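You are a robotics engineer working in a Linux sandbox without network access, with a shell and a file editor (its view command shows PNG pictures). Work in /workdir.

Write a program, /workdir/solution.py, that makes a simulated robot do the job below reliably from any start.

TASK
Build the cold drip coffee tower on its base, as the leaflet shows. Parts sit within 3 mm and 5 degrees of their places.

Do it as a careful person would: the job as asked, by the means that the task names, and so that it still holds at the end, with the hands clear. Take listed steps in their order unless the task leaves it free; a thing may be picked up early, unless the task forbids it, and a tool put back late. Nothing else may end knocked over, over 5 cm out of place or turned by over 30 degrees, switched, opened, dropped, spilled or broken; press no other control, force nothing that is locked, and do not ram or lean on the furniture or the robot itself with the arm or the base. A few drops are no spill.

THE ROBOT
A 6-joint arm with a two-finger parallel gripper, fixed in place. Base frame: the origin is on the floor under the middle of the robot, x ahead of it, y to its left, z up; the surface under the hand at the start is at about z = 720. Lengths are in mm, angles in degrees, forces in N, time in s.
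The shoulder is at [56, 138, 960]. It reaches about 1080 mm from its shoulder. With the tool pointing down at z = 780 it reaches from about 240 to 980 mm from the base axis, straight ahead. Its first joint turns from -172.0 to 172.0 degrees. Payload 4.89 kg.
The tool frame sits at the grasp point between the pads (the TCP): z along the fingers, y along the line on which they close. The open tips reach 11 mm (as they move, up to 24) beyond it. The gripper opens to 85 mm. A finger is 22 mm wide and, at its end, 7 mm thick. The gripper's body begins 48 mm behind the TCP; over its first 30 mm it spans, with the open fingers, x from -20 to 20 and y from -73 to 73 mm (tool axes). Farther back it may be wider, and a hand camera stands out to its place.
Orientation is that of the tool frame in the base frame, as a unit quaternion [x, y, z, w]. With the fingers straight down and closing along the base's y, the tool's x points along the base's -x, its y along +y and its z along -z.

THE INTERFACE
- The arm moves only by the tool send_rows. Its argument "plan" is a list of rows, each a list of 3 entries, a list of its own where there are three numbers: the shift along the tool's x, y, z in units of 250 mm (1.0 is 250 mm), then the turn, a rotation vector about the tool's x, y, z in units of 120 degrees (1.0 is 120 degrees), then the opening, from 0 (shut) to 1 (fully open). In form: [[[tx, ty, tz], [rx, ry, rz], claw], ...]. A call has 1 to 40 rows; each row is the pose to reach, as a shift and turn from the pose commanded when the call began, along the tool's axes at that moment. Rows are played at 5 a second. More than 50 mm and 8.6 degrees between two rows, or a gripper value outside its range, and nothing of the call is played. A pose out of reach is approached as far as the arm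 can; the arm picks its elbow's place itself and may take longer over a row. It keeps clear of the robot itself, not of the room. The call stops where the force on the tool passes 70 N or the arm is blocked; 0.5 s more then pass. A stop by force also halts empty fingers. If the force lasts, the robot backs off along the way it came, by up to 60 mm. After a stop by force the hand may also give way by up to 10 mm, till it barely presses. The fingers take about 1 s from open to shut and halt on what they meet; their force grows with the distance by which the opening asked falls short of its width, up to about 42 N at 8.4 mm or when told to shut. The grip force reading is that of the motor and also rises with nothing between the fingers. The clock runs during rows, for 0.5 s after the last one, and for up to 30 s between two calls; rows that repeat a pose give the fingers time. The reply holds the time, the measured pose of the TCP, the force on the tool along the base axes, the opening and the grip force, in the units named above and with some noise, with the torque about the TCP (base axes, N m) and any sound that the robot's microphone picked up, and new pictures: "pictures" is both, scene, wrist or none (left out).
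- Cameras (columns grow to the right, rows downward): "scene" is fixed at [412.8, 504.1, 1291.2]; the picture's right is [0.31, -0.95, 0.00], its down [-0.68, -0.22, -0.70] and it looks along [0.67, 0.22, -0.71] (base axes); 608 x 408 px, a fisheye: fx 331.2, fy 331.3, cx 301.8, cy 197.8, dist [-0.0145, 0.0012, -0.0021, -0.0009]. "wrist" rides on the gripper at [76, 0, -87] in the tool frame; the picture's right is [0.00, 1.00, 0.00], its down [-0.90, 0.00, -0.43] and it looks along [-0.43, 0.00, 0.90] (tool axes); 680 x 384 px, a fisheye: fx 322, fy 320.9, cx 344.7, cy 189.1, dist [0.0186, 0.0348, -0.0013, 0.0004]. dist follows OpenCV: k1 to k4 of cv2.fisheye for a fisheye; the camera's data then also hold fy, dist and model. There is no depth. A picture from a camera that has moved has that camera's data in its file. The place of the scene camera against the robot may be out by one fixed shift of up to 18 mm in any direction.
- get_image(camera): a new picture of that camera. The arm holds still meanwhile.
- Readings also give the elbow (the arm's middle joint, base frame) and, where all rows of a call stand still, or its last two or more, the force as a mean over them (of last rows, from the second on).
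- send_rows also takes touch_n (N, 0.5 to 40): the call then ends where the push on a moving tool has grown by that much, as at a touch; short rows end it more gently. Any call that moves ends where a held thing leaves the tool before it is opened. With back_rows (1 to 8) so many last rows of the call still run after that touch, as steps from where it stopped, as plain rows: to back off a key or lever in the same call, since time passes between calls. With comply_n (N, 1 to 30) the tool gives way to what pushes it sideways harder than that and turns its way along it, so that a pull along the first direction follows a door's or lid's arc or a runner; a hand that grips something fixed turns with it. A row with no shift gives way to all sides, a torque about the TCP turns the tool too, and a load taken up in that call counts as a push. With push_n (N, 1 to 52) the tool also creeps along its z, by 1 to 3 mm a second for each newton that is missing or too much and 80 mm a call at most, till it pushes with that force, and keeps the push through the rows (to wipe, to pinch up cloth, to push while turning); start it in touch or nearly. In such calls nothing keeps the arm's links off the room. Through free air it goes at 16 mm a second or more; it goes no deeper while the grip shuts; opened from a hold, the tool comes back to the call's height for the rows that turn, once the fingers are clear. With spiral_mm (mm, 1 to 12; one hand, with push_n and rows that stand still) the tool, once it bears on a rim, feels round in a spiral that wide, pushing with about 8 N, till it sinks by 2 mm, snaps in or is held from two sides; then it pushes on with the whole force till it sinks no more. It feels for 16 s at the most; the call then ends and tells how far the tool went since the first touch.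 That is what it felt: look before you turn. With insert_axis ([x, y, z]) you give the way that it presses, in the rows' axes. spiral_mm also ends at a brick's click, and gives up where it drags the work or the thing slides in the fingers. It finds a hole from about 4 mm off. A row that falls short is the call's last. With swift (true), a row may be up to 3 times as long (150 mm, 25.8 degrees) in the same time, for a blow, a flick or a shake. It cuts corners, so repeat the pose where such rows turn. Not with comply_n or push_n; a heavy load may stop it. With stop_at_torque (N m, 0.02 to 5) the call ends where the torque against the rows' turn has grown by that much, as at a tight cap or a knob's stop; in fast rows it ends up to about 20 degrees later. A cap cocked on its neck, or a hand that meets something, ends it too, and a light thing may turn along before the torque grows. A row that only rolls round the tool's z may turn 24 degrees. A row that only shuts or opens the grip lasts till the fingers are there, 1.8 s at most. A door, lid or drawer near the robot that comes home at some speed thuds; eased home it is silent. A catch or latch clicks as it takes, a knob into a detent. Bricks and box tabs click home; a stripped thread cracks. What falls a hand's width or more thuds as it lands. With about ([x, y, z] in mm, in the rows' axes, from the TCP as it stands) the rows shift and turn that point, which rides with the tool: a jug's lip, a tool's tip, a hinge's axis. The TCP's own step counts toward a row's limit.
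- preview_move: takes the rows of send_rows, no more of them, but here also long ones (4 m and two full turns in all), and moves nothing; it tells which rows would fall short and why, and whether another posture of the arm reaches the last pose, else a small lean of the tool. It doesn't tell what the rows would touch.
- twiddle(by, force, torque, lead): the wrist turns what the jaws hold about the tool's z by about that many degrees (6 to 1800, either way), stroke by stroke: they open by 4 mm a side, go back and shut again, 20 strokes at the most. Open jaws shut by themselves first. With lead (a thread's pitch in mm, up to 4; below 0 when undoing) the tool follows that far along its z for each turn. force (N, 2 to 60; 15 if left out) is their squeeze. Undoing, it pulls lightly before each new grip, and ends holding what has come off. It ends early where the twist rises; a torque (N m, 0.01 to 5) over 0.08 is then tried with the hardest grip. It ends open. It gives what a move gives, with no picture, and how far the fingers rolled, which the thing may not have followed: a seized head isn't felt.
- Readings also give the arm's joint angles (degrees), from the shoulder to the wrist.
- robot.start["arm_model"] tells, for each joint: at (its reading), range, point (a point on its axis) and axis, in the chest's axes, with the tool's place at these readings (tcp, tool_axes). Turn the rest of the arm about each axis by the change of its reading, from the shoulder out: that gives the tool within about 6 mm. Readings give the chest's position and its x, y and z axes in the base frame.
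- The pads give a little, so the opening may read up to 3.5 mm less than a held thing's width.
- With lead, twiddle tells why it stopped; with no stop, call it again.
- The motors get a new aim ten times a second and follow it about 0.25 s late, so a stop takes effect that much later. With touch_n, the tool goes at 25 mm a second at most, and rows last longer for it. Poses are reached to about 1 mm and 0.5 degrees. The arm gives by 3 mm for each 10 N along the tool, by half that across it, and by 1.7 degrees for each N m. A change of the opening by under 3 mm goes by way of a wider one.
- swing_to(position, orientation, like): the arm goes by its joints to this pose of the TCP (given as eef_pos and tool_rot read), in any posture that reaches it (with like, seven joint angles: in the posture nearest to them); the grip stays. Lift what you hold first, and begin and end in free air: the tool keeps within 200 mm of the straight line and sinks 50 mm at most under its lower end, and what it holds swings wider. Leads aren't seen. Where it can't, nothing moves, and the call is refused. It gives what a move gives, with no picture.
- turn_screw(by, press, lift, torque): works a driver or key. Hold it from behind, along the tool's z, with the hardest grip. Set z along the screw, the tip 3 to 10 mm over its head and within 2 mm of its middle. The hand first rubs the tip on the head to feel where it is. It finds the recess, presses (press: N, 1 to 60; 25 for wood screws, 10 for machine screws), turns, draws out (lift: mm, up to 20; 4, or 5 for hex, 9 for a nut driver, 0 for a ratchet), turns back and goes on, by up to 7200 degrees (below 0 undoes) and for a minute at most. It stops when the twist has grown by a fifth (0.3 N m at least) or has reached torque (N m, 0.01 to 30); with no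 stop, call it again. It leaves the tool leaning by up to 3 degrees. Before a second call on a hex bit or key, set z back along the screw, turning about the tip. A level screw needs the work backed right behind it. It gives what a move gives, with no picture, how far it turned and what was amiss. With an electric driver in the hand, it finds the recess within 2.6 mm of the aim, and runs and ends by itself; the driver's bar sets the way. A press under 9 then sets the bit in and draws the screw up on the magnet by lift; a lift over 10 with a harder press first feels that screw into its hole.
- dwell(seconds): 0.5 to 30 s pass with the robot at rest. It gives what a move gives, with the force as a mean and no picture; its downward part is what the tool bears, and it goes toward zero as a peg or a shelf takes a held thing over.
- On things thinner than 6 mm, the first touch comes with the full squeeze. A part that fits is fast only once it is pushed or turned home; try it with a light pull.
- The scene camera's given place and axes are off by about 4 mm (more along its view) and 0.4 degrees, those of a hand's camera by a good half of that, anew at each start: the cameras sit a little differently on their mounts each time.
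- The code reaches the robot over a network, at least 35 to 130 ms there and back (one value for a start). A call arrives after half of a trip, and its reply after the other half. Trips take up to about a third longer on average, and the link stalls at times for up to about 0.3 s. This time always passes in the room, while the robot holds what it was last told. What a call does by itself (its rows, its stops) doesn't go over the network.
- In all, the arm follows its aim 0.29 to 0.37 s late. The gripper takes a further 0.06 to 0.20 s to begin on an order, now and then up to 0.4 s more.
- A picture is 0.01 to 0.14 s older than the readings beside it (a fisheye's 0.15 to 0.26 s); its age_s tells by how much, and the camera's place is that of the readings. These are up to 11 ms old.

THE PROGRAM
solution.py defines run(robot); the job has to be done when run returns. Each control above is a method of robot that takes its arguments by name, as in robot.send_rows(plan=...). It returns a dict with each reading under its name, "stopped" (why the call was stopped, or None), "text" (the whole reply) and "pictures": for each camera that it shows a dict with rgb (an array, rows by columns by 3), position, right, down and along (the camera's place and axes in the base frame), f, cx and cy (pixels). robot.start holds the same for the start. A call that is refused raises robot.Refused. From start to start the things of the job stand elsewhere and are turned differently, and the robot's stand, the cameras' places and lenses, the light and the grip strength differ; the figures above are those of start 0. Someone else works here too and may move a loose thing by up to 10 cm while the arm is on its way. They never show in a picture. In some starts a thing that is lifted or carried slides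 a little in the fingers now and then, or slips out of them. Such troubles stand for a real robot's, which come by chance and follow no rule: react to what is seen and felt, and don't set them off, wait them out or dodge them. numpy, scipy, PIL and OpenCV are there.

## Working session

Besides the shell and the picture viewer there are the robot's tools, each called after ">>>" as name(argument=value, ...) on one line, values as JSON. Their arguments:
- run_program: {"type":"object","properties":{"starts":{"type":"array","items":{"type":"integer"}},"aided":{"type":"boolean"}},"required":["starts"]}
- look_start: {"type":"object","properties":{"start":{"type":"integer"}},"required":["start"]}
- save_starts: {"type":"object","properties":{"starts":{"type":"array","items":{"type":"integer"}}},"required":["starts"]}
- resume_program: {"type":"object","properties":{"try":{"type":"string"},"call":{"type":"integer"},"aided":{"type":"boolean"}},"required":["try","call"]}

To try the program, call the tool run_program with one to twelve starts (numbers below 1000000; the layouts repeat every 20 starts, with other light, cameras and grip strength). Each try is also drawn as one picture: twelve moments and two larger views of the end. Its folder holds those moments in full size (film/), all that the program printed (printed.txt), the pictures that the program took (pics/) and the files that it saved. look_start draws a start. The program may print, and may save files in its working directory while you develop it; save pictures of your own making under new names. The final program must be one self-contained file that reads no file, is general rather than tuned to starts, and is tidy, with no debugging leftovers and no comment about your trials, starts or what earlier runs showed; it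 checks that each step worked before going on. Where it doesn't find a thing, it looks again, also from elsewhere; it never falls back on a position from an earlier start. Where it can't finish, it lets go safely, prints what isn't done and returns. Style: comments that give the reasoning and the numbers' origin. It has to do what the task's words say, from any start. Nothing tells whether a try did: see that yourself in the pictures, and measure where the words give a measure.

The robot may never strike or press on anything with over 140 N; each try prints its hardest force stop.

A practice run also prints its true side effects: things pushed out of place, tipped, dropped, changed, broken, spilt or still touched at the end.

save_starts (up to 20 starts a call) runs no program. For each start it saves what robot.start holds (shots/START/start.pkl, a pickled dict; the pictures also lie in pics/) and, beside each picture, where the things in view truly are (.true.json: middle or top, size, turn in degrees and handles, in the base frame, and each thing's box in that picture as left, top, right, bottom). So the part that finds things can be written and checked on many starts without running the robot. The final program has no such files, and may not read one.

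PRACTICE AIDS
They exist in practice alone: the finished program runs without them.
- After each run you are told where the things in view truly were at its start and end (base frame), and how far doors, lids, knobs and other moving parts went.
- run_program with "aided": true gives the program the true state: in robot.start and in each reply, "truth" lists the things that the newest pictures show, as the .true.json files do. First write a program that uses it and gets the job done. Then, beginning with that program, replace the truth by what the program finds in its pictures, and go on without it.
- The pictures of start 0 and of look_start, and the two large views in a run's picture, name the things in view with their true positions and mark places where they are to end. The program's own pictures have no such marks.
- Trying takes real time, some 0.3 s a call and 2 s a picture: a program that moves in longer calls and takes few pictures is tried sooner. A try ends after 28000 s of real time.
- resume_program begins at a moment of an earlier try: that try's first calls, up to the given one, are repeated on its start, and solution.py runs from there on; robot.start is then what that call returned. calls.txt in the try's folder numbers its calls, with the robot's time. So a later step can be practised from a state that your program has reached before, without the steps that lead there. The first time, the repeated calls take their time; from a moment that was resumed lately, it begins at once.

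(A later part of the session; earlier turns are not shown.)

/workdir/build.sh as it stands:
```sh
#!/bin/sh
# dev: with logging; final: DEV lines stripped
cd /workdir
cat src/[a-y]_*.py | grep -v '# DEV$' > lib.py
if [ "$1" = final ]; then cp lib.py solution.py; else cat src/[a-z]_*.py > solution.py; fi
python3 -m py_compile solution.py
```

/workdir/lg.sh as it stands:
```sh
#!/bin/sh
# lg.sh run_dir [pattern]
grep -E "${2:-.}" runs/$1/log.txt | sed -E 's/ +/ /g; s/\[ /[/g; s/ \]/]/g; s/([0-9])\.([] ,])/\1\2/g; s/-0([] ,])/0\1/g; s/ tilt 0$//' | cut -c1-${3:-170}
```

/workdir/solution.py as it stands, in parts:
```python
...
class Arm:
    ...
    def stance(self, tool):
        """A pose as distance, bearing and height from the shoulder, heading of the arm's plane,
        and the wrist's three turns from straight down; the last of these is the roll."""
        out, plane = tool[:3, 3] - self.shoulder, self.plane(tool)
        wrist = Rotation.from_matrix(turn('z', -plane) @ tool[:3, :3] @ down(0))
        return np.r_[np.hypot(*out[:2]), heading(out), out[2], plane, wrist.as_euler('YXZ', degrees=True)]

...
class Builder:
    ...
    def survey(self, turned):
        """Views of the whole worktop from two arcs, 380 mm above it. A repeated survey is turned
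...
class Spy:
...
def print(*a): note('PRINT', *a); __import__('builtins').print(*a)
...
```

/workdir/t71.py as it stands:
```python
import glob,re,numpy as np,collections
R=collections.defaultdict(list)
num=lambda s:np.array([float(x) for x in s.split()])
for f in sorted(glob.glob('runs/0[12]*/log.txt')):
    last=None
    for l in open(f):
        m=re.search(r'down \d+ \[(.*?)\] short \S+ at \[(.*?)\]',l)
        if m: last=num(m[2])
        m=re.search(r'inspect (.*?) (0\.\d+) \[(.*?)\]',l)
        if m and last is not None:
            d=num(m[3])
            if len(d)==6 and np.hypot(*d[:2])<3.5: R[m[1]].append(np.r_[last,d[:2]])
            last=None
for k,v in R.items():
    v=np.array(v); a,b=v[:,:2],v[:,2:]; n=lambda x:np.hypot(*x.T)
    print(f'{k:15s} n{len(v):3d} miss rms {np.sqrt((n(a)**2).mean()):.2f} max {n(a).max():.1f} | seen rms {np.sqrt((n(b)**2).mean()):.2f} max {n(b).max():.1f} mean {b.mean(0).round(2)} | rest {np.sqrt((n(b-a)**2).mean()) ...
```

>>> run_program(starts=[228,142,131,134], aided=true)

```text
start 228: the program ran to its end; ended at 1007 s after 543 calls; force stops 0; side effects: none; picture: runs/029_start228/film.png
truly, at the start (base frame, mm): tower base middle [420.0, 309.0, 737.0], turned -51.0 degrees; pale post middle [227.0, 390.0, 786.0], turned -29.0 degrees; pale post middle [298.0, 410.0, 786.0], turned -29.0 degrees; pale post middle [278.0, 481.0, 786.0], turned -29.0 degrees; pale post middle [349.0, 501.0, 786.0], turned -29.0 degrees; holed deck middle [511.0, 451.0, 737.0], turned -45.0 degrees; dark post middle [272.0, 365.0, 786.0], turned -29.0 degrees; dark post middle [252.0, 436.0, 786.0], turned -29.0 degrees; dark post middle [323.0, 455.0, 786.0], turned -29.0 degrees; dark post middle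 [303.0, 526.0, 786.0], turned -29.0 degrees; holed deck middle [621.0, 341.0, 737.0], turned -45.0 degrees; catch glass middle [530.0, 215.0, 753.0], turned 77.0 degrees; cork ring middle [651.0, 168.0, 727.0], turned -98.0 degrees; coffee chamber middle [319.0, 146.0, 758.0], turned 116.0 degrees; drip spreader middle [253.0, 263.0, 740.0], turned 147.0 degrees; water reservoir middle [490.0, 102.0, 757.0], turned -120.0 degrees
truly, at the end (base frame, mm): tower base middle [420.0, 309.0, 737.0], turned -51.0 degrees; pale post middle [358.0, 323.0, 797.0], turned -16.0 degrees; pale post middle [419.0, 373.0, 797.0], turned 0.0 degrees; holed deck middle [420.0, 310.0, 834.0], turned 129.0 degrees; dark post middle [419.0, 373.0, 896.0], turned -46.0 degrees; dark post middle [482.0, 295.0, 895.0], turned -61.0 degrees; dark post middle [357.0, 323.0, 895.0], turned -45.0 degrees; holed deck middle [420.0, 310.0, 944.0], turned -51.0 degrees; catch glass middle [420.0, 310.0, 767.0], turned 92.0 degrees; coffee chamber middle [421.0, 309.0, 863.0], turned -125.0 degrees; drip spreader middle [420.0, 309.0, 894.0], turned 147.0 degrees; water reservoir middle [420.0, 309.0, 974.0], turned -90.0 degrees; drip valve middle [419.0, 309.0, 966.0], turned 109.0 degrees; walnut lid middle [419.0, 309.0, 1019.0], turned -18.0 degrees; shelf rest middle [566.0, 396.0, 726.0], turned -45.0 degrees
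The tower is built.

start 142: the program ran to its end; ended at 986 s after 530 calls; force stops 0; side effects: none; picture: runs/029_start142/film.png
truly, at the start (base frame, mm): tower base middle [532.0, 341.0, 737.0], turned -63.0 degrees; pale post middle [317.0, 450.0, 786.0], turned -46.0 degrees; pale post middle [390.0, 449.0, 786.0], turned -46.0 degrees; pale post middle [392.0, 523.0, 786.0], turned -46.0 degrees; pale post middle [465.0, 521.0, 786.0], turned -46.0 degrees; holed deck middle [617.0, 486.0, 737.0], turned -45.0 degrees; dark post middle [353.0, 413.0, 786.0], turned -46.0 degrees; dark post middle [354.0, 486.0, 786.0], turned -46.0 degrees; dark post middle [428.0, 485.0, 786.0], turned -46.0 degrees; dark post middle [429.0, 559.0, 786.0], turned -46.0 degrees; holed deck middle [727.0, 376.0, 737.0], turned -45.0 degrees; catch glass middle [392.0, 279.0, 753.0], turned -171.0 degrees; cork ring middle [469.0, 182.0, 727.0], turned -128.0 degrees; coffee chamber middle [296.0, 205.0, 758.0], turned -100.0 degrees; drip spreader middle [583.0, 202.0, 740.0], turned 136.0 degrees; water reservoir middle [768.0, 224.0, 757.0], turned 51.0 degrees
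truly, at the end (base frame, mm): tower base middle [532.0, 341.0, 737.0], turned -63.0 degrees; pale post middle [518.0, 279.0, 797.0], turned -120.0 degrees; pale post middle [474.0, 368.0, 797.0], turned -15.0 degrees; pale post middle [546.0, 404.0, 797.0], turned -105.0 degrees; holed deck middle [532.0, 342.0, 834.0], turned -64.0 degrees; dark post middle [474.0, 369.0, 895.0], turned -61.0 degrees; dark post middle [518.0, 279.0, 895.0], turned -75.0 degrees; dark post middle [546.0, 404.0, 895.0], turned -60.0 degrees; dark post middle [590.0, 314.0, 895.0], turned -75.0 degrees; holed deck middle [533.0, 341.0, 944.0], turned -64.0 degrees; coffee chamber middle [531.0, 341.0, 863.0], turned -10.0 degrees; water reservoir middle [533.0, 342.0, 974.0], turned 81.0 degrees; drip valve middle [533.0, 341.0, 966.0], turned 109.0 degrees; walnut lid middle [533.0, 341.0, 1019.0], turned -156.0 degrees; shelf rest middle [672.0, 431.0, 726.0], turned -45.0 degrees
The tower is built.

start 131: the program ran to its end; ended at 953 s after 522 calls; force stops 0; side effects: none; picture: runs/029_start131/film.png
truly, at the start (base frame, mm): tower base middle [627.0, 356.0, 737.0], turned -40.0 degrees; pale post middle [377.0, 550.0, 786.0], turned -58.0 degrees; pale post middle [449.0, 533.0, 786.0], turned -58.0 degrees; pale post middle [466.0, 605.0, 786.0], turned -58.0 degrees; pale post middle [537.0, 588.0, 786.0], turned -58.0 degrees; holed deck middle [675.0, 543.0, 737.0], turned -41.0 degrees; dark post middle [405.0, 506.0, 786.0], turned -58.0 degrees; dark post middle [421.0, 578.0, 786.0], turned -58.0 degrees; dark post middle [493.0, 561.0, 786.0], turned -58.0 degrees; dark post middle [510.0, 632.0, 786.0], turned -58.0 degrees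; holed deck middle [793.0, 441.0, 737.0], turned -41.0 degrees; catch glass middle [694.0, 118.0, 753.0], turned -165.0 degrees; cork ring middle [477.0, 279.0, 727.0], turned -39.0 degrees; coffee chamber middle [376.0, 387.0, 758.0], turned -72.0 degrees; drip spreader middle [490.0, 411.0, 740.0], turned -28.0 degrees; water reservoir middle [540.0, 137.0, 757.0], turned 163.0 degrees
truly, at the end (base frame, mm): tower base middle [627.0, 356.0, 737.0], turned -40.0 degrees; pale post middle [615.0, 418.0, 797.0], turned -120.0 degrees; pale post middle [563.0, 358.0, 797.0], turned -105.0 degrees; holed deck middle [627.0, 355.0, 834.0], turned -40.0 degrees; dark post middle [638.0, 293.0, 895.0], turned -90.0 degrees; dark post middle [562.0, 358.0, 895.0], turned -75.0 degrees; dark post middle [690.0, 353.0, 895.0], turned -90.0 degrees; dark post middle [615.0, 418.0, 895.0], turned -75.0 degrees; holed deck middle [626.0, 355.0, 944.0], turned -41.0 degrees; coffee chamber middle [627.0, 355.0, 863.0], turned -87.0 degrees; water reservoir middle [626.0, 355.0, 974.0], turned 177.0 degrees; drip valve middle [626.0, 356.0, 966.0], turned 94.0 degrees; walnut lid middle [627.0, 356.0, 1019.0], turned 151.0 degrees; shelf rest middle [734.0, 492.0, 726.0], turned -41.0 degrees
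The tower is built.

start 134: the program ran to its end; ended at 915 s after 499 calls; force stops 0; side effects: none; picture: runs/029_start134/film.png
truly, at the start (base frame, mm): tower base middle [685.0, 314.0, 737.0], turned 9.0 degrees; pale post middle [478.0, 492.0, 786.0], turned -42.0 degrees; pale post middle [552.0, 496.0, 786.0], turned -42.0 degrees; pale post middle [548.0, 570.0, 786.0], turned -42.0 degrees; pale post middle [621.0, 574.0, 786.0], turned -42.0 degrees; holed deck middle [723.0, 522.0, 737.0], turned -45.0 degrees; dark post middle [517.0, 457.0, 786.0], turned -42.0 degrees; dark post middle [513.0, 531.0, 786.0], turned -42.0 degrees; dark post middle [586.0, 535.0, 786.0], turned -42.0 degrees; dark post middle [582.0, 608.0, 786.0], turned -42.0 degrees; holed deck middle [833.0, 412.0, 737.0], turned -45.0 degrees; catch glass middle [896.0, 256.0, 753.0], turned 170.0 degrees; cork ring middle [628.0, 50.0, 727.0], turned -60.0 degrees; coffee chamber middle [406.0, 407.0, 758.0], turned -57.0 degrees; drip spreader middle [482.0, 351.0, 740.0], turned -166.0 degrees; water reservoir middle [793.0, 208.0, 757.0], turned 115.0 degrees
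truly, at the end (base frame, mm): tower base middle [685.0, 314.0, 737.0], turned 9.0 degrees; pale post middle [629.0, 346.0, 797.0], turned -30.0 degrees; pale post middle [642.0, 267.0, 797.0], turned -30.0 degrees; pale post middle [728.0, 361.0, 797.0], turned -30.0 degrees; holed deck middle [685.0, 315.0, 834.0], turned -171.0 degrees; dark post middle [642.0, 267.0, 895.0], turned -60.0 degrees; dark post middle [740.0, 283.0, 895.0], turned -60.0 degrees; dark post middle [727.0, 361.0, 895.0], turned -60.0 degrees; dark post middle [629.0, 346.0, 895.0], turned -60.0 degrees; holed deck middle [684.0, 314.0, 944.0], turned -171.0 degrees; catch glass middle [685.0, 315.0, 767.0], turned 170.0 degrees; coffee chamber middle [685.0, 314.0, 863.0], turned -72.0 degrees; drip spreader middle [684.0, 314.0, 894.0], turned 179.0 degrees; water reservoir middle [685.0, 314.0, 974.0], turned 131.0 degrees; drip valve middle [685.0, 315.0, 966.0], turned 116.0 degrees; walnut lid middle [686.0, 314.0, 1019.0], turned -120.0 degrees
The tower is built.
```

```bash
cd /workdir && ./lg.sh 029_start228 'found' 90; for s in 228 142 131 134; do echo == $s; ./lg.sh 029_start$s 'centre|inspect (catch|cork|coff|drip|res|lid)' 200 | sed -E 's/^\[[0-9]+ v[0-9]+\] //; s/ k0.*//' | tr '\n' ';' | sed 's/centre //g; s/inspect/>>/g'; echo; done; sed -i "s#runs/0\[12\]\*/#runs/029*/#" t71.py; python3 t71.py
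```

```text
[52 v16] found drip spreader 0.77 [253.2 263.3] ERR [0.2 0.3 -0.4]
[52 v16] found cork ring 0.77 [650.7 168.2] ERR [-0.3 0.2 0.4]
[52 v16] found coffee chamber 0.72 [319.5 145.9] ERR [0.5 -0.1 0]
[52 v16] found lid 0.69 [477.6 -20.1] 
[52 v16] found reservoir 0.69 [490.4 102.5] ERR [0.4 0.5 0]
[52 v16] found catch glass 0.68 [530.5 214.8] ERR [0.5 -0.2 0]
[52 v16] found valve 0.36 [224.6 439.9] 
[61 v19] found drip spreader 0.78 [253.2 263.3] ERR [0.2 0.3 -0.4]
[61 v19] found catch glass 0.74 [530.7 214.8] ERR [0.7 -0.2 0]
[61 v19] found cork ring 0.72 [651 168.2] ERR [0 0.2 0.4]
[61 v19] found lid 0.71 [477.7 -20.2] 
[61 v19] found reservoir 0.70 [490.5 102.4] ERR [0.5 0.4 0]
[61 v19] found coffee chamber 0.69 [319.6 145.8] ERR [0.6 -0.2 0]
[61 v19] found valve 0.47 [223 441] 
== 228
[0.4 0 -0.1] [-0.5, 0.9, 0.3] True;>> catch glass 0.69 [0.5 -0.2 0 -0.1 0 0];[0.3 0.7 -0.2] [-0.2, -0.4, -0.5] True;[-0.6 0.3 0.1] [0.6, 0.6, 0.4] True;>> cork ring 0.84 [-0.2 0.3 0 -0.1 0 0];[-0.4 -0.9 -0.1] [1.2, 0.4, -0.6] True;[0.7 -0.5 -0.1] [0.0, -0.5, 0.4] True;[0.8 -0.5 0.1] [-0.2, -0.1, 0.1] True;>> coffee chamber 0.67 [0.3 -1 0 -0.1 0.2 0];[0.1 0 0] [0.3, 0.0, 0.6] True;>> drip spreader 0.77 [-0.2 -0.4 0 -0.1 0 0];[0.4 1.1 -0.1] [-0.6, -0.6, 0.6] True;[0.2 0.3 -0.1] [-0.9, 0.4, 0.4] True;>> reservoir 0.62 [0.2 -0.2 0 -0.1 0.2 0];[-0.4 -0.3 -0.1] [-0.2, -1.0, -0.1] True;>> lid 0.77 [-0.5 -0.4 0 0 0 0];
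== 142
[0.1 1 -0.2] [0.3, 0.3, 0.6] True;[0.1 0.8 -0.1] [-0.1, 0.2, 0.4] True;>> catch glass 0.71 [0.8 0.7 0 0 -0.1 0];>> cork ring 0.85 [0.5 -0.7 0 0 0 0];>> coffee chamber 0.69 [-0.2 -0.4 0 -0.1 0.1 0];[1 0.3 -0.1] [0.7, -0.1, 0.4] True;[0.5 0.4 -0.1] [0.4, 0.6, 0.5] True;>> drip spreader 0.81 [0.4 0.1 0 0 0.2 0];>> reservoir 0.64 [0 0.6 0 -0.1 0.1 0];[0.2 0.6 0] [0.7, 0.7, 0.2] True;[0.2 -0.5 0] [1.1, 0.8, 0.6] True;>> lid 0.78 [0.1 -0.6 0 0 0 0];
== 131
[-0.4 -0.6 0.3] [0.3, 0.4, -0.5] True;[0.6 0.5 0] [0.6, 0.2, 0.0] True;>> catch glass 0.56 [0.4 0.3 0 0.1 0.1 0];>> cork ring 0.82 [0.4 -0.3 0 0 0.1 0];>> coffee chamber 0.66 [0.3 -0.5 0 0 0.1 0];[0.7 -0.8 0] [0.3, 1.2, 0.7] True;[-0.3 0.1 0] [0.2, 0.1, -0.2] True;>> drip spreader 0.75 [-0.1 -0.2 0 0 -0.1 0];>> reservoir 0.62 [-0.1 -0.5 0 0.1 0.2 0];[0 0.3 -0.1] [0.2, 0.0, -0.3] True;>> lid 0.72 [-0.3 0.2 0 -0.1 0 0];
== 134
>> catch glass 0.67 [0.2 0.1 0 0.1 0 0];>> cork ring 0.84 [0.4 0.5 0 0 0.1 0];>> coffee chamber 0.68 [-0.2 -0.4 0 0 0 0];[-0.1 0.2 0] [0.1, -1.2, 0.9] True;>> drip spreader 0.72 [-0.3 0.3 0 0.2 -0.1 0];>> reservoir 0.64 [0.5 0.1 0 0.1 0 0];>> lid 0.76 [0.3 0.2 0 0 0.1 0];
catch glass     n  4 miss rms 0.91 max 1.1 | seen rms 0.66 max 1.1 mean [0.48 0.23] | rest 0.71 slope 0.45
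cork ring       n  4 miss rms 0.46 max 0.6 | seen rms 0.62 max 0.9 mean [ 0.28 -0.05] | rest 0.57 slope 0.64
pale post       n 16 miss rms 0.61 max 1.3 | seen rms 0.49 max 0.9 mean [-0.12 -0.07] | rest 0.65 slope 0.26
deck            n  8 miss rms 0.56 max 0.9 | seen rms 0.57 max 0.8 mean [-0.02  0.05] | rest 0.40 slope 0.77
coffee chamber  n  4 miss rms 0.67 max 1.2 | seen rms 0.68 max 1.0 mean [ 0.05 -0.57] | rest 0.30 slope 0.91
drip spreader   n  4 miss rms 0.97 max 1.2 | seen rms 0.39 max 0.4 mean [-0.05 -0.05] | rest 0.74 slope 0.29
dark post       n 16 miss rms 0.53 max 1.0 | seen rms 0.68 max 1.5 mean [-0.2   0.04] | rest 0.62 slope 0.64
reservoir       n  4 miss rms 0.85 max 1.6 | seen rms 0.49 max 0.6 mean [ 0.15 -0.  ] | rest 0.92 slope 0.08
valve           n  4 miss rms 0.53 max 0.7 | seen rms 0.54 max 0.7 mean [-0.32 -0.  ] | rest 0.43 slope 0.69
lid             n  4 miss rms 0.51 max 0.6 | seen rms 0.51 max 0.6 mean [-0.1  -0.15] | rest 0.59 slope 0.33
```

```bash
cd /workdir && ./build.sh && cat >> solution.py <<'E'
def run(robot):
    b = Builder(Spy(robot)); b.look = lambda: None
    for t in (0, -12, 12, 8, 20, -4):
        try:
            out = []
            b.look = lambda: out.append(round(b.arm.stance(b.arm.tool)[0]))
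            b.survey(t); print(t, out[:3])
        except Stuck as e: print(t, out, e)
E
```

```text
(no output)
```

>>> run_program(starts=[148], aided=true)

```text
start 148: the program ran to its end; ended at 118 s after 92 calls; force stops 0; side effects: none; picture: runs/030_start148/film.png
truly, at the start (base frame, mm): tower base middle [420.0, 309.0, 737.0], turned -51.0 degrees; pale post middle [227.0, 390.0, 786.0], turned -29.0 degrees; pale post middle [298.0, 410.0, 786.0], turned -29.0 degrees; pale post middle [278.0, 481.0, 786.0], turned -29.0 degrees; pale post middle [349.0, 501.0, 786.0], turned -29.0 degrees; holed deck middle [511.0, 451.0, 737.0], turned -45.0 degrees; dark post middle [272.0, 365.0, 786.0], turned -29.0 degrees; dark post middle [252.0, 436.0, 786.0], turned -29.0 degrees; dark post middle [323.0, 455.0, 786.0], turned -29.0 degrees; dark post middle [303.0, 526.0, 786.0], turned -29.0 degrees; holed deck middle [621.0, 341.0, 737.0], turned -45.0 degrees; catch glass middle [530.0, 215.0, 753.0], turned 77.0 degrees; cork ring middle [651.0, 168.0, 727.0], turned -98.0 degrees; coffee chamber middle [319.0, 146.0, 758.0], turned 116.0 degrees; drip spreader middle [253.0, 263.0, 740.0], turned 147.0 degrees; water reservoir middle [490.0, 102.0, 757.0], turned -120.0 degrees
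truly, at the end (base frame, mm): tower base middle [420.0, 309.0, 737.0], turned -51.0 degrees; pale post middle [227.0, 390.0, 786.0], turned -29.0 degrees; pale post middle [298.0, 410.0, 786.0], turned -29.0 degrees; pale post middle [349.0, 501.0, 786.0], turned -29.0 degrees; holed deck middle [511.0, 451.0, 737.0], turned -45.0 degrees; dark post middle [272.0, 365.0, 786.0], turned -29.0 degrees; dark post middle [252.0, 436.0, 786.0], turned -29.0 degrees; dark post middle [323.0, 455.0, 786.0], turned -29.0 degrees; holed deck middle [621.0, 341.0, 737.0], turned -45.0 degrees; catch glass middle [530.0, 215.0, 753.0], turned 77.0 degrees; cork ring middle [651.0, 168.0, 727.0], turned -98.0 degrees; coffee chamber middle [319.0, 146.0, 758.0], turned 116.0 degrees; drip spreader middle [253.0, 263.0, 740.0], turned 147.0 degrees; water reservoir middle [490.0, 102.0, 757.0], turned -120.0 degrees; walnut lid middle [478.0, -20.0, 734.0], turned -63.0 degrees; red napkin middle [685.0, -104.0, 736.0]
0 [459, 460, 461]
-12 [402, 401, 400]
12 [402, 401, 400]
8 [400, 399, 399]
20 [401, 400, 400]
-4 [400, 400, 400]
```

```bash
cd /workdir && ./lg.sh 030_start148 'PREVIEW|MISS|STOP'; cp -r src src_v10; ./build.sh final; awk 'length>120' solution.py | wc -l; grep -nE 'DEV|note\(|keep\(|pickle|truth' solution.py; cp solution.py final_d.py; diff final_c.py final_d.py
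```

```text
[15 v0] MISS 3.14
[40 v0] MISS 3.28
0
1159,1161c1159,1162
<         """Views of the whole worktop from two arcs, 380 mm above it."""
<         self.arm.opening, views = 85, []
<         for radius, bearing in (400, 0), (400, 36), (400, 68), (690, 57), (690, 36), (690, 15), (690, -6):
---
>         """Views of the whole worktop from two arcs, 380 mm above it. A repeated survey is turned
>         by some degrees, and also takes in the table's edge next to the robot."""
>         self.arm.opening, views, near = 85, [], 340 if turned else 400
>         for radius, bearing in (near, 0), (near, 36), (near, 68), (690, 57), (690, 36), (690, 15), (690, -6):
1231a1233,1240
>         # From one side alone a narrow, tall vessel passes for a wide, low one behind it.
>         count = len(views)
>         for part in [t for t in self.loose if t.shape in LOOSE and t.shape is not VALVE]:
>             if sum(view.sees(part.middle()[None], [part])[0] for view in views) < 3:
>                 with suppress(Setback):
>                     views += self.look_down(part, 200, ALL_ROUND)
>         if len(views) > count:
>             self.find_loose(views)
1278a1288,1289
>         for view in views:
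>             view.screen(self.things())
1568a1580,1581
>                 if seat.supports and self.held.shape not in (DECK, *PEGGED):
>                     self.centre(shifted(goal, offset + miss[2] * UP))
1572a1586,1595
> 
>     def centre(self, goal):
>         """Each move lands up to 1 mm off at random, and a part with play stays where it lands.
>         So ease it up and down in its seat, asking a little less each time, till it is near the goal."""
>         for allowed in (0.5, 0.6, 0.8, 1):
>             if np.hypot(*(self.arm.tool - goal)[:2, 3]) < allowed:
>                 break
>             self.go(shifted(goal, 2.5 * UP))  # the shallowest seat is 6 mm deep
>             self.arm.feel(shifted(goal, -3 * UP), step=1.2)
>             self.check_grip()
```

>>> run_program(starts=[236,237,238,239,240,241,242,243,244,245,246,248])

```text
start 236: the program ran to its end; ended at 1036 s after 559 calls; force stops 0; side effects: none; picture: runs/031_start236/film.png
truly, at the start (base frame, mm): tower base middle [720.0, 321.0, 737.0], turned -48.0 degrees; pale post middle [452.0, 342.0, 786.0], turned -41.0 degrees; pale post middle [526.0, 348.0, 786.0], turned -41.0 degrees; pale post middle [520.0, 421.0, 786.0], turned -41.0 degrees; pale post middle [593.0, 427.0, 786.0], turned -41.0 degrees; holed deck middle [779.0, 458.0, 737.0], turned -45.0 degrees; dark post middle [492.0, 308.0, 786.0], turned -41.0 degrees; dark post middle [486.0, 381.0, 786.0], turned -41.0 degrees; dark post middle [559.0, 387.0, 786.0], turned -41.0 degrees; dark post middle [554.0, 461.0, 786.0], turned -41.0 degrees; holed deck middle [890.0, 348.0, 737.0], turned -45.0 degrees; catch glass middle [712.0, 83.0, 753.0], turned -37.0 degrees; cork ring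 middle [824.0, 12.0, 727.0], turned 115.0 degrees; coffee chamber middle [667.0, 165.0, 758.0], turned -137.0 degrees; drip spreader middle [604.0, 268.0, 740.0], turned -25.0 degrees; water reservoir middle [982.0, 206.0, 757.0], turned 9.0 degrees
truly, at the end (base frame, mm): tower base middle [720.0, 321.0, 737.0], turned -48.0 degrees; pale post middle [716.0, 385.0, 797.0], turned -30.0 degrees; pale post middle [657.0, 332.0, 797.0], turned -30.0 degrees; holed deck middle [721.0, 321.0, 834.0], turned -48.0 degrees; dark post middle [716.0, 385.0, 895.0], turned -45.0 degrees; dark post middle [723.0, 257.0, 895.0], turned -60.0 degrees; dark post middle [784.0, 310.0, 895.0], turned -45.0 degrees; dark post middle [656.0, 332.0, 895.0], turned -60.0 degrees; holed deck middle [720.0, 321.0, 944.0], turned 132.0 degrees; catch glass middle [720.0, 320.0, 767.0], turned -22.0 degrees; coffee chamber middle [720.0, 322.0, 863.0], turned -129.0 degrees; water reservoir middle [720.0, 321.0, 974.0], turned 24.0 degrees; drip valve middle [720.0, 321.0, 966.0], turned -110.0 degrees; walnut lid middle [720.0, 321.0, 1019.0], turned -145.0 degrees; shelf rest middle [835.0, 403.0, 726.0], turned -45.0 degrees; tower leaflet middle [963.0, 510.0, 853.0], turned -45.0 degrees
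deck: it slipped out of the fingers; trying again
The tower is built.

start 237: the program ran to its end; ended at 948 s after 543 calls; force stops 0; side effects: none; picture: runs/031_start237/film.png
truly, at the start (base frame, mm): tower base middle [735.0, 283.0, 737.0], turned -45.0 degrees; pale post middle [489.0, 401.0, 786.0], turned -47.0 degrees; pale post middle [563.0, 399.0, 786.0], turned -47.0 degrees; pale post middle [565.0, 472.0, 786.0], turned -47.0 degrees; pale post middle [639.0, 470.0, 786.0], turned -47.0 degrees; holed deck middle [796.0, 432.0, 737.0], turned -46.0 degrees; dark post middle [525.0, 363.0, 786.0], turned -47.0 degrees; dark post middle [527.0, 437.0, 786.0], turned -47.0 degrees; dark post middle [601.0, 434.0, 786.0], turned -47.0 degrees; dark post middle [603.0, 508.0, 786.0], turned -47.0 degrees; holed deck middle [905.0, 320.0, 737.0], turned -46.0 degrees; catch glass middle [719.0, 28.0, 753.0], turned 67.0 degrees; cork ring middle [849.0, 17.0, 727.0], turned 69.0 degrees; coffee chamber middle [668.0, 401.0, 758.0], turned 35.0 degrees; drip spreader middle [575.0, 277.0, 740.0], turned -78.0 degrees; water reservoir middle [555.0, 141.0, 757.0], turned -84.0 degrees
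truly, at the end (base frame, mm): tower base middle [735.0, 283.0, 737.0], turned -45.0 degrees; pale post middle [728.0, 347.0, 797.0], turned -30.0 degrees; pale post middle [672.0, 290.0, 797.0], turned -43.0 degrees; holed deck middle [736.0, 283.0, 834.0], turned -45.0 degrees; dark post middle [672.0, 290.0, 895.0], turned -61.0 degrees; dark post middle [742.0, 219.0, 895.0], turned -79.0 degrees; dark post middle [728.0, 347.0, 895.0], turned -60.0 degrees; dark post middle [799.0, 276.0, 895.0], turned -61.0 degrees; holed deck middle [735.0, 282.0, 944.0], turned 135.0 degrees; catch glass middle [736.0, 282.0, 767.0], turned 96.0 degrees; coffee chamber middle [735.0, 283.0, 863.0], turned 49.0 degrees; drip spreader middle [736.0, 283.0, 894.0], turned -78.0 degrees; water reservoir middle [736.0, 283.0, 974.0], turned -70.0 degrees; drip valve middle [736.0, 283.0, 966.0], turned 115.0 degrees; walnut lid middle [736.0, 283.0, 1019.0], turned -37.0 degrees; shelf rest middle [850.0, 376.0, 726.0], turned -46.0 degrees
The tower is built.

start 238: the program ran to its end; ended at 936 s after 537 calls; force stops 0; side effects: none; picture: runs/031_start238/film.png
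truly, at the start (base frame, mm): tower base middle [629.0, 247.0, 737.0], turned -45.0 degrees; pale post middle [410.0, 369.0, 786.0], turned -41.0 degrees; pale post middle [483.0, 374.0, 786.0], turned -41.0 degrees; pale post middle [479.0, 447.0, 786.0], turned -41.0 degrees; pale post middle [552.0, 452.0, 786.0], turned -41.0 degrees; holed deck middle [687.0, 384.0, 737.0], turned -42.0 degrees; dark post middle [449.0, 335.0, 786.0], turned -41.0 degrees; dark post middle [444.0, 408.0, 786.0], turned -41.0 degrees; dark post middle [518.0, 413.0, 786.0], turned -41.0 degrees; dark post middle [513.0, 486.0, 786.0], turned -41.0 degrees; holed deck middle [803.0, 280.0, 737.0], turned -42.0 degrees; catch glass middle [911.0, 172.0, 753.0], turned -62.0 degrees; cork ring middle [596.0, 35.0, 727.0], turned -159.0 degrees; coffee chamber middle [422.0, 125.0, 758.0], turned -83.0 degrees; drip spreader middle [555.0, 336.0, 740.0], turned -50.0 degrees; water reservoir middle [690.0, 89.0, 757.0], turned -113.0 degrees
truly, at the end (base frame, mm): tower base middle [629.0, 247.0, 737.0], turned -45.0 degrees; pale post middle [622.0, 311.0, 797.0], turned -30.0 degrees; pale post middle [565.0, 255.0, 797.0], turned -30.0 degrees; pale post middle [693.0, 240.0, 797.0], turned -30.0 degrees; holed deck middle [630.0, 248.0, 834.0], turned -45.0 degrees; dark post middle [565.0, 255.0, 895.0], turned -45.0 degrees; dark post middle [693.0, 240.0, 895.0], turned -60.0 degrees; dark post middle [622.0, 312.0, 895.0], turned -60.0 degrees; holed deck middle [629.0, 247.0, 944.0], turned -45.0 degrees; catch glass middle [630.0, 248.0, 767.0], turned -46.0 degrees; coffee chamber middle [629.0, 247.0, 863.0], turned -68.0 degrees; drip spreader middle [629.0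, 247.0, 894.0], turned -5.0 degrees; water reservoir middle [629.0, 247.0, 974.0], turned -98.0 degrees; drip valve middle [629.0, 247.0, 966.0], turned 94.0 degrees; walnut lid middle [629.0, 247.0, 1019.0], turned 74.0 degrees; shelf rest middle [745.0, 332.0, 726.0], turned -42.0 degrees
The tower is built.

start 239: the program ran to its end; ended at 965 s after 528 calls; force stops 0; side effects: none; picture: runs/031_start239/film.png
truly, at the start (base frame, mm): tower base middle [636.0, 227.0, 737.0], turned 20.0 degrees; pale post middle [417.0, 406.0, 786.0], turned -37.0 degrees; pale post middle [490.0, 417.0, 786.0], turned -37.0 degrees; pale post middle [479.0, 490.0, 786.0], turned -37.0 degrees; pale post middle [552.0, 501.0, 786.0], turned -37.0 degrees; holed deck middle [687.0, 416.0, 737.0], turned -45.0 degrees; dark post middle [459.0, 376.0, 786.0], turned -37.0 degrees; dark post middle [448.0, 448.0, 786.0], turned -37.0 degrees; dark post middle [521.0, 459.0, 786.0], turned -37.0 degrees; dark post middle [510.0, 532.0, 786.0], turned -37.0 degrees; holed deck middle [798.0, 305.0, 737.0], turned -45.0 degrees; catch glass middle [714.0, 39.0, 753.0], turned -23.0 degrees; cork ring middle [555.0, 10.0, 727.0], turned 37.0 degrees; coffee chamber middle [486.0, 126.0, 758.0], turned -48.0 degrees; drip spreader middle [433.0, 279.0, 740.0], turned -56.0 degrees; water reservoir middle [898.0, 176.0, 757.0], turned 124.0 degrees
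truly, at the end (base frame, mm): tower base middle [636.0, 227.0, 737.0], turned 20.0 degrees; pale post middle [696.0, 207.0, 797.0], turned -45.0 degrees; pale post middle [575.0, 248.0, 797.0], turned -30.0 degrees; pale post middle [602.0, 172.0, 797.0], turned -45.0 degrees; holed deck middle [636.0, 227.0, 834.0], turned -160.0 degrees; dark post middle [574.0, 248.0, 895.0], turned -45.0 degrees; dark post middle [696.0, 207.0, 895.0], turned -76.0 degrees; dark post middle [669.0, 282.0, 895.0], turned -61.0 degrees; dark post middle [602.0, 172.0, 895.0], turned -75.0 degrees; holed deck middle [636.0, 227.0, 944.0], turned 20.0 degrees; catch glass middle [636.0, 227.0, 767.0], turned 6.0 degrees; cork ring middle [636.0, 227.0, 801.0], turned 68.0 degrees; coffee chamber middle [636.0, 227.0, 863.0], turned -33.0 degrees; drip spreader middle [635.0, 226.0, 894.0], turned -57.0 degrees; water reservoir middle [636.0, 227.0, 974.0], turned 139.0 degrees; drip valve middle [636.0, 226.0, 966.0], turned 117.0 degrees
The tower is built.

start 240: the program ran to its end; ended at 957 s after 546 calls; force stops 0; side effects: none; picture: runs/031_start240/film.png
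truly, at the start (base frame, mm): tower base middle [628.0, 375.0, 737.0], turned -37.0 degrees; pale post middle [415.0, 553.0, 786.0], turned -53.0 degrees; pale post middle [488.0, 544.0, 786.0], turned -53.0 degrees; pale post middle [498.0, 617.0, 786.0], turned -53.0 degrees; pale post middle [571.0, 607.0, 786.0], turned -53.0 degrees; holed deck middle [678.0, 532.0, 737.0], turned -44.0 degrees; dark post middle [447.0, 512.0, 786.0], turned -53.0 degrees; dark post middle [457.0, 585.0, 786.0], turned -53.0 degrees; dark post middle [529.0, 575.0, 786.0], turned -53.0 degrees; dark post middle [539.0, 648.0, 786.0], turned -53.0 degrees; holed deck middle [790.0, 423.0, 737.0], turned -44.0 degrees; catch glass middle [859.0, 235.0, 753.0], turned -143.0 degrees; cork ring middle [732.0, 255.0, 727.0], turned -16.0 degrees; coffee chamber middle [423.0, 340.0, 758.0], turned 53.0 degrees; drip spreader middle [562.0, 492.0, 740.0], turned 39.0 degrees; water reservoir middle [652.0, 153.0, 757.0], turned 75.0 degrees
truly, at the end (base frame, mm): tower base middle [628.0, 375.0, 737.0], turned -37.0 degrees; pale post middle [612.0, 438.0, 797.0], turned -105.0 degrees; pale post middle [564.0, 373.0, 797.0], turned -104.0 degrees; holed deck middle [629.0, 376.0, 834.0], turned -37.0 degrees; dark post middle [644.0, 312.0, 896.0], turned -75.0 degrees; dark post middle [564.0, 374.0, 896.0], turned -60.0 degrees; dark post middle [692.0, 377.0, 895.0], turned -75.0 degrees; dark post middle [612.0, 437.0, 895.0], turned -60.0 degrees; holed deck middle [628.0, 375.0, 944.0], turned -37.0 degrees; catch glass middle [629.0, 376.0, 767.0], turned -129.0 degrees; coffee chamber middle [629.0, 376.0, 863.0], turned 38.0 degrees; drip spreader middle [629.0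, 376.0, 894.0], turned 69.0 degrees; water reservoir middle [628.0, 375.0, 974.0], turned 90.0 degrees; drip valve middle [628.0, 375.0, 966.0], turned 79.0 degrees; walnut lid middle [628.0, 375.0, 1019.0], turned 85.0 degrees; shelf rest middle [734.0, 477.0, 726.0], turned -44.0 degrees
valve: it is not where it was; trying again
The tower is built.

start 241: the program ran to its end; ended at 990 s after 583 calls; force stops 0; side effects: none; picture: runs/031_start241/film.png
truly, at the start (base frame, mm): tower base middle [541.0, 278.0, 737.0], turned -42.0 degrees; pale post middle [275.0, 303.0, 786.0], turned -50.0 degrees; pale post middle [348.0, 296.0, 786.0], turned -50.0 degrees; pale post middle [355.0, 369.0, 786.0], turned -50.0 degrees; pale post middle [429.0, 362.0, 786.0], turned -50.0 degrees; holed deck middle [617.0, 416.0, 737.0], turned -45.0 degrees; dark post middle [308.0, 263.0, 786.0], turned -50.0 degrees; dark post middle [315.0, 336.0, 786.0], turned -50.0 degrees; dark post middle [388.0, 329.0, 786.0], turned -50.0 degrees; dark post middle [395.0, 402.0, 786.0], turned -50.0 degrees; holed deck middle [727.0, 305.0, 737.0], turned -45.0 degrees; catch glass middle [552.0, 91.0, 753.0], turned 47.0 degrees; cork ring middle [658.0, 45.0, 727.0], turned 125.0 degrees; coffee chamber middle [489.0, 141.0, 758.0], turned 24.0 degrees; drip spreader middle [294.0, 412.0, 740.0], turned 144.0 degrees; water reservoir middle [623.0, 178.0, 757.0], turned 128.0 degrees
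truly, at the end (base frame, mm): tower base middle [541.0, 278.0, 737.0], turned -42.0 degrees; pale post middle [531.0, 341.0, 797.0], turned -15.0 degrees; pale post middle [477.0, 282.0, 797.0], turned -44.0 degrees; holed deck middle [541.0, 279.0, 834.0], turned -42.0 degrees; dark post middle [477.0, 282.0, 895.0], turned -60.0 degrees; dark post middle [551.0, 215.0, 895.0], turned -75.0 degrees; dark post middle [605.0, 274.0, 895.0], turned -60.0 degrees; dark post middle [531.0, 342.0, 895.0], turned -60.0 degrees; holed deck middle [541.0, 278.0, 944.0], turned -43.0 degrees; coffee chamber middle [542.0, 278.0, 863.0], turned 42.0 degrees; water reservoir middle [541.0, 278.0, 974.0], turned 41.0 degrees; drip valve middle [541.0, 277.0, 966.0], turned 94.0 degrees; walnut lid middle [541.0, 278.0, 1019.0], turned -103.0 degrees; shelf rest middle [672.0, 361.0, 726.0], turned -45.0 degrees; peg board middle [373.0, 350.0, 736.0], turned -51.0 degrees
The tower is built.

start 242: the program ran to its end; ended at 1152 s after 676 calls; force stops 0; side effects: none; picture: runs/031_start242/film.png
truly, at the start (base frame, mm): tower base middle [532.0, 341.0, 737.0], turned -63.0 degrees; pale post middle [317.0, 450.0, 786.0], turned -46.0 degrees; pale post middle [390.0, 449.0, 786.0], turned -46.0 degrees; pale post middle [392.0, 523.0, 786.0], turned -46.0 degrees; pale post middle [465.0, 521.0, 786.0], turned -46.0 degrees; holed deck middle [617.0, 486.0, 737.0], turned -45.0 degrees; dark post middle [353.0, 413.0, 786.0], turned -46.0 degrees; dark post middle [354.0, 486.0, 786.0], turned -46.0 degrees; dark post middle [428.0, 485.0, 786.0], turned -46.0 degrees; dark post middle [429.0, 559.0, 786.0], turned -46.0 degrees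; holed deck middle [727.0, 376.0, 737.0], turned -45.0 degrees; catch glass middle [392.0, 279.0, 753.0], turned -171.0 degrees; cork ring middle [469.0, 182.0, 727.0], turned -128.0 degrees; coffee chamber middle [296.0, 205.0, 758.0], turned -100.0 degrees; drip spreader middle [583.0, 202.0, 740.0], turned 136.0 degrees; water reservoir middle [768.0, 224.0, 757.0], turned 51.0 degrees
truly, at the end (base frame, mm): tower base middle [532.0, 341.0, 737.0], turned -63.0 degrees; pale post middle [519.0, 279.0, 797.0], turned -120.0 degrees; pale post middle [474.0, 368.0, 797.0], turned -29.0 degrees; pale post middle [591.0, 315.0, 797.0], turned -30.0 degrees; holed deck middle [532.0, 341.0, 834.0], turned -63.0 degrees; dark post middle [474.0, 368.0, 895.0], turned -60.0 degrees; dark post middle [519.0, 279.0, 895.0], turned -64.0 degrees; dark post middle [546.0, 404.0, 895.0], turned -60.0 degrees; dark post middle [591.0, 315.0, 895.0], turned -65.0 degrees; holed deck middle [533.0, 342.0, 944.0], turned -63.0 degrees; catch glass middle [532.0, 342.0, 767.0], turned -156.0 degrees; coffee chamber middle [532.0, 341.0, 863.0], turned -25.0 degrees; drip spreader middle [532.0, 341.0, 894.0], turned 151.0 degrees; water reservoir middle [532.0, 342.0, 974.0], turned 66.0 degrees; drip valve middle [532.0, 342.0, 966.0], turned 109.0 degrees; walnut lid middle [533.0, 342.0, 1019.0], turned -156.0 degrees
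deck: the fingers met something; trying again
dark post: it slipped out of the fingers; trying again
The tower is built.

start 243: the program ran to its end; ended at 1030 s after 597 calls; force stops 0; side effects: none; picture: runs/031_start243/film.png
truly, at the start (base frame, mm): tower base middle [645.0, 252.0, 737.0], turned -38.0 degrees; pale post middle [436.0, 331.0, 786.0], turned -45.0 degrees; pale post middle [509.0, 331.0, 786.0], turned -45.0 degrees; pale post middle [509.0, 404.0, 786.0], turned -45.0 degrees; pale post middle [583.0, 404.0, 786.0], turned -45.0 degrees; holed deck middle [723.0, 380.0, 737.0], turned -45.0 degrees; dark post middle [472.0, 294.0, 786.0], turned -45.0 degrees; dark post middle [472.0, 368.0, 786.0], turned -45.0 degrees; dark post middle [546.0, 368.0, 786.0], turned -45.0 degrees; dark post middle [546.0, 441.0, 786.0], turned -45.0 degrees; holed deck middle [833.0, 270.0, 737.0], turned -45.0 degrees; catch glass middle [711.0, -74.0, 753.0], turned -163.0 degrees; cork ring middle [791.0, 166.0, 727.0], turned 136.0 degrees; coffee chamber middle [549.0, 135.0, 758.0], turned 122.0 degrees; drip spreader middle [426.0, 409.0, 740.0], turned 133.0 degrees; water reservoir middle [687.0, 102.0, 757.0], turned 137.0 degrees
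truly, at the end (base frame, mm): tower base middle [645.0, 252.0, 737.0], turned -38.0 degrees; pale post middle [659.0, 189.0, 797.0], turned -45.0 degrees; pale post middle [630.0, 314.0, 797.0], turned -30.0 degrees; pale post middle [581.0, 251.0, 797.0], turned -30.0 degrees; pale post middle [709.0, 252.0, 797.0], turned -30.0 degrees; holed deck middle [646.0, 252.0, 834.0], turned -38.0 degrees; dark post middle [630.0, 315.0, 895.0], turned -45.0 degrees; dark post middle [659.0, 189.0, 895.0], turned -75.0 degrees; dark post middle [709.0, 252.0, 895.0], turned -60.0 degrees; dark post middle [581.0, 251.0, 895.0], turned -60.0 degrees; holed deck middle [645.0, 252.0, 944.0], turned -38.0 degrees; catch glass middle [646.0, 252.0, 767.0], turned -132.0 degrees; cork ring middle [645.0, 252.0, 801.0], turned 136.0 degrees; coffee chamber middle [645.0, 252.0, 863.0], turned 137.0 degrees; drip spreader middle [644.0, 251.0, 894.0], turned 148.0 degrees; water reservoir middle [645.0, 252.0, 974.0], turned 167.0 degrees
deck: the fingers met something; trying again
The tower is built.

start 244: the program ran to its end; ended at 868 s after 504 calls; force stops 0; side effects: none; picture: runs/031_start244/film.png
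truly, at the start (base frame, mm): tower base middle [558.0, 256.0, 737.0], turned -36.0 degrees; pale post middle [283.0, 430.0, 786.0], turned -42.0 degrees; pale post middle [356.0, 434.0, 786.0], turned -42.0 degrees; pale post middle [352.0, 508.0, 786.0], turned -42.0 degrees; pale post middle [425.0, 512.0, 786.0], turned -42.0 degrees; holed deck middle [571.0, 458.0, 737.0], turned -46.0 degrees; dark post middle [321.0, 395.0, 786.0], turned -42.0 degrees; dark post middle [317.0, 469.0, 786.0], turned -42.0 degrees; dark post middle [391.0, 473.0, 786.0], turned -42.0 degrees; dark post middle [387.0, 546.0, 786.0], turned -42.0 degrees; holed deck middle [679.0, 346.0, 737.0], turned -46.0 degrees; catch glass middle [421.0, 315.0, 753.0], turned -74.0 degrees; cork ring middle [663.0, 173.0, 727.0], turned -47.0 degrees; coffee chamber middle [587.0, 92.0, 758.0], turned -169.0 degrees; drip spreader middle [449.0, 420.0, 740.0], turned -42.0 degrees; water reservoir middle [772.0, 206.0, 757.0], turned 82.0 degrees
truly, at the end (base frame, mm): tower base middle [559.0, 256.0, 737.0], turned -36.0 degrees; pale post middle [575.0, 194.0, 797.0], turned -45.0 degrees; pale post middle [495.0, 253.0, 797.0], turned -30.0 degrees; pale post middle [622.0, 258.0, 797.0], turned -30.0 degrees; holed deck middle [559.0, 255.0, 834.0], turned 143.0 degrees; dark post middle [574.0, 194.0, 895.0], turned -75.0 degrees; dark post middle [494.0, 253.0, 895.0], turned -75.0 degrees; dark post middle [623.0, 258.0, 895.0], turned -74.0 degrees; dark post middle [542.0, 318.0, 895.0], turned -75.0 degrees; holed deck middle [558.0, 256.0, 944.0], turned 143.0 degrees; catch glass middle [558.0, 256.0, 767.0], turned -89.0 degrees; cork ring middle [558.0, 256.0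, 801.0], turned -32.0 degrees; coffee chamber middle [559.0, 256.0, 863.0], turned -154.0 degrees; drip spreader middle [559.0, 255.0, 894.0], turned -42.0 degrees; water reservoir middle [559.0, 256.0, 974.0], turned 96.0 degrees; drip valve middle [558.0, 256.0, 966.0], turned 94.0 degrees
The tower is built.

start 245: the program ran to its end; ended at 973 s after 536 calls; force stops 0; side effects: none; picture: runs/031_start245/film.png
truly, at the start (base frame, mm): tower base middle [633.0, 156.0, 737.0], turned -39.0 degrees; pale post middle [400.0, 296.0, 786.0], turned -45.0 degrees; pale post middle [474.0, 296.0, 786.0], turned -45.0 degrees; pale post middle [474.0, 369.0, 786.0], turned -45.0 degrees; pale post middle [547.0, 369.0, 786.0], turned -45.0 degrees; holed deck middle [672.0, 348.0, 737.0], turned -51.0 degrees; dark post middle [437.0, 259.0, 786.0], turned -45.0 degrees; dark post middle [437.0, 332.0, 786.0], turned -45.0 degrees; dark post middle [511.0, 332.0, 786.0], turned -45.0 degrees; dark post middle [511.0, 406.0, 786.0], turned -45.0 degrees; holed deck middle [771.0, 227.0, 737.0], turned -51.0 degrees; catch glass middle [779.0, 43.0, 753.0], turned -97.0 degrees; cork ring middle [593.0, -19.0, 727.0], turned 114.0 degrees; coffee chamber middle [476.0, 193.0, 758.0], turned -42.0 degrees; drip spreader middle [499.0, 115.0, 740.0], turned 60.0 degrees; water reservoir middle [632.0, -112.0, 757.0], turned 113.0 degrees
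truly, at the end (base frame, mm): tower base middle [633.0, 156.0, 737.0], turned -39.0 degrees; pale post middle [620.0, 218.0, 797.0], turned -30.0 degrees; pale post middle [569.0, 156.0, 797.0], turned -45.0 degrees; holed deck middle [634.0, 156.0, 834.0], turned -39.0 degrees; dark post middle [569.0, 156.0, 895.0], turned -60.0 degrees; dark post middle [646.0, 93.0, 895.0], turned -75.0 degrees; dark post middle [697.0, 156.0, 895.0], turned -61.0 degrees; dark post middle [620.0, 218.0, 895.0], turned -61.0 degrees; holed deck middle [633.0, 156.0, 944.0], turned 141.0 degrees; catch glass middle [634.0, 156.0, 767.0], turned -97.0 degrees; cork ring middle [634.0, 155.0, 801.0], turned 129.0 degrees; coffee chamber middle [634.0, 155.0, 863.0], turned -42.0 degrees; drip spreader middle [633.0, 156.0, 894.0], turned 60.0 degrees; water reservoir middle [633.0, 157.0, 974.0], turned 143.0 degrees; drip valve middle [633.0, 156.0, 966.0], turned 79.0 degrees; walnut lid middle [632.0, 157.0, 1019.0], turned 169.0 degrees
The tower is built.

start 246: the program ran to its end; ended at 999 s after 563 calls; force stops 0; side effects: none; picture: runs/031_start246/film.png
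truly, at the start (base frame, mm): tower base middle [442.0, 223.0, 737.0], turned 44.0 degrees; pale post middle [318.0, 508.0, 786.0], turned -59.0 degrees; pale post middle [390.0, 490.0, 786.0], turned -59.0 degrees; pale post middle [408.0, 561.0, 786.0], turned -59.0 degrees; pale post middle [479.0, 543.0, 786.0], turned -59.0 degrees; holed deck middle [652.0, 522.0, 737.0], turned -45.0 degrees; dark post middle [345.0, 463.0, 786.0], turned -59.0 degrees; dark post middle [363.0, 534.0, 786.0], turned -59.0 degrees; dark post middle [434.0, 516.0, 786.0], turned -59.0 degrees; dark post middle [453.0, 587.0, 786.0], turned -59.0 degrees; holed deck middle [762.0, 412.0, 737.0], turned -45.0 degrees; catch glass middle [701.0, 291.0, 753.0], turned 93.0 degrees; cork ring middle [626.0, 191.0, 727.0], turned -17.0 degrees; coffee chamber middle [570.0, 113.0, 758.0], turned 49.0 degrees; drip spreader middle [581.0, 722.0, 740.0], turned 145.0 degrees; water reservoir middle [598.0, 351.0, 757.0], turned 0.0 degrees
truly, at the end (base frame, mm): tower base middle [442.0, 223.0, 737.0], turned 44.0 degrees; pale post middle [451.0, 286.0, 797.0], turned -105.0 degrees; pale post middle [379.0, 216.0, 797.0], turned -120.0 degrees; holed deck middle [443.0, 223.0, 834.0], turned -136.0 degrees; dark post middle [451.0, 286.0, 895.0], turned -90.0 degrees; dark post middle [378.0, 216.0, 895.0], turned -90.0 degrees; dark post middle [506.0, 229.0, 895.0], turned -90.0 degrees; holed deck middle [442.0, 223.0, 944.0], turned -136.0 degrees; catch glass middle [442.0, 223.0, 767.0], turned 93.0 degrees; coffee chamber middle [442.0, 223.0, 863.0], turned 64.0 degrees; drip spreader middle [442.0, 223.0, 894.0], turned 115.0 degrees; water reservoir middle [442.0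, 223.0, 974.0], turned 0.0 degrees; drip valve middle [442.0, 223.0, 966.0], turned 79.0 degrees; walnut lid middle [442.0, 223.0, 1019.0], turned 31.0 degrees
The tower is built.

start 248: the program ran to its end; ended at 1023 s after 569 calls; force stops 0; side effects: none; picture: runs/031_start248/film.png
truly, at the start (base frame, mm): tower base middle [420.0, 309.0, 737.0], turned -51.0 degrees; pale post middle [227.0, 390.0, 786.0], turned -29.0 degrees; pale post middle [298.0, 410.0, 786.0], turned -29.0 degrees; pale post middle [278.0, 481.0, 786.0], turned -29.0 degrees; pale post middle [349.0, 501.0, 786.0], turned -29.0 degrees; holed deck middle [511.0, 451.0, 737.0], turned -45.0 degrees; dark post middle [272.0, 365.0, 786.0], turned -29.0 degrees; dark post middle [252.0, 436.0, 786.0], turned -29.0 degrees; dark post middle [323.0, 455.0, 786.0], turned -29.0 degrees; dark post middle [303.0, 526.0, 786.0], turned -29.0 degrees; holed deck middle [621.0, 341.0, 737.0], turned -45.0 degrees; catch glass middle [530.0, 215.0, 753.0], turned 77.0 degrees; cork ring middle [651.0, 168.0, 727.0], turned -98.0 degrees; coffee chamber middle [319.0, 146.0, 758.0], turned 116.0 degrees; drip spreader middle [253.0, 263.0, 740.0], turned 147.0 degrees; water reservoir middle [490.0, 102.0, 757.0], turned -120.0 degrees
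truly, at the end (base frame, mm): tower base middle [420.0, 309.0, 737.0], turned -51.0 degrees; pale post middle [420.0, 245.0, 797.0], turned -30.0 degrees; pale post middle [357.0, 323.0, 797.0], turned -22.0 degrees; pale post middle [419.0, 373.0, 797.0], turned -15.0 degrees; holed deck middle [420.0, 310.0, 834.0], turned 129.0 degrees; dark post middle [419.0, 373.0, 895.0], turned -45.0 degrees; dark post middle [420.0, 245.0, 895.0], turned -60.0 degrees; dark post middle [482.0, 295.0, 895.0], turned -60.0 degrees; dark post middle [357.0, 323.0, 895.0], turned -45.0 degrees; holed deck middle [419.0, 310.0, 944.0], turned -51.0 degrees; catch glass middle [421.0, 309.0, 767.0], turned 92.0 degrees; coffee chamber middle [420.0, 310.0, 863.0], turned -120.0 degrees; drip spreader middle [420.0, 310.0, 894.0], turned 147.0 degrees; water reservoir middle [420.0, 309.0, 974.0], turned -90.0 degrees; drip valve middle [420.0, 310.0, 966.0], turned 110.0 degrees; walnut lid middle [420.0, 309.0, 1019.0], turned -18.0 degrees
pale post: it slipped out of the fingers; trying again
The tower is built.
```

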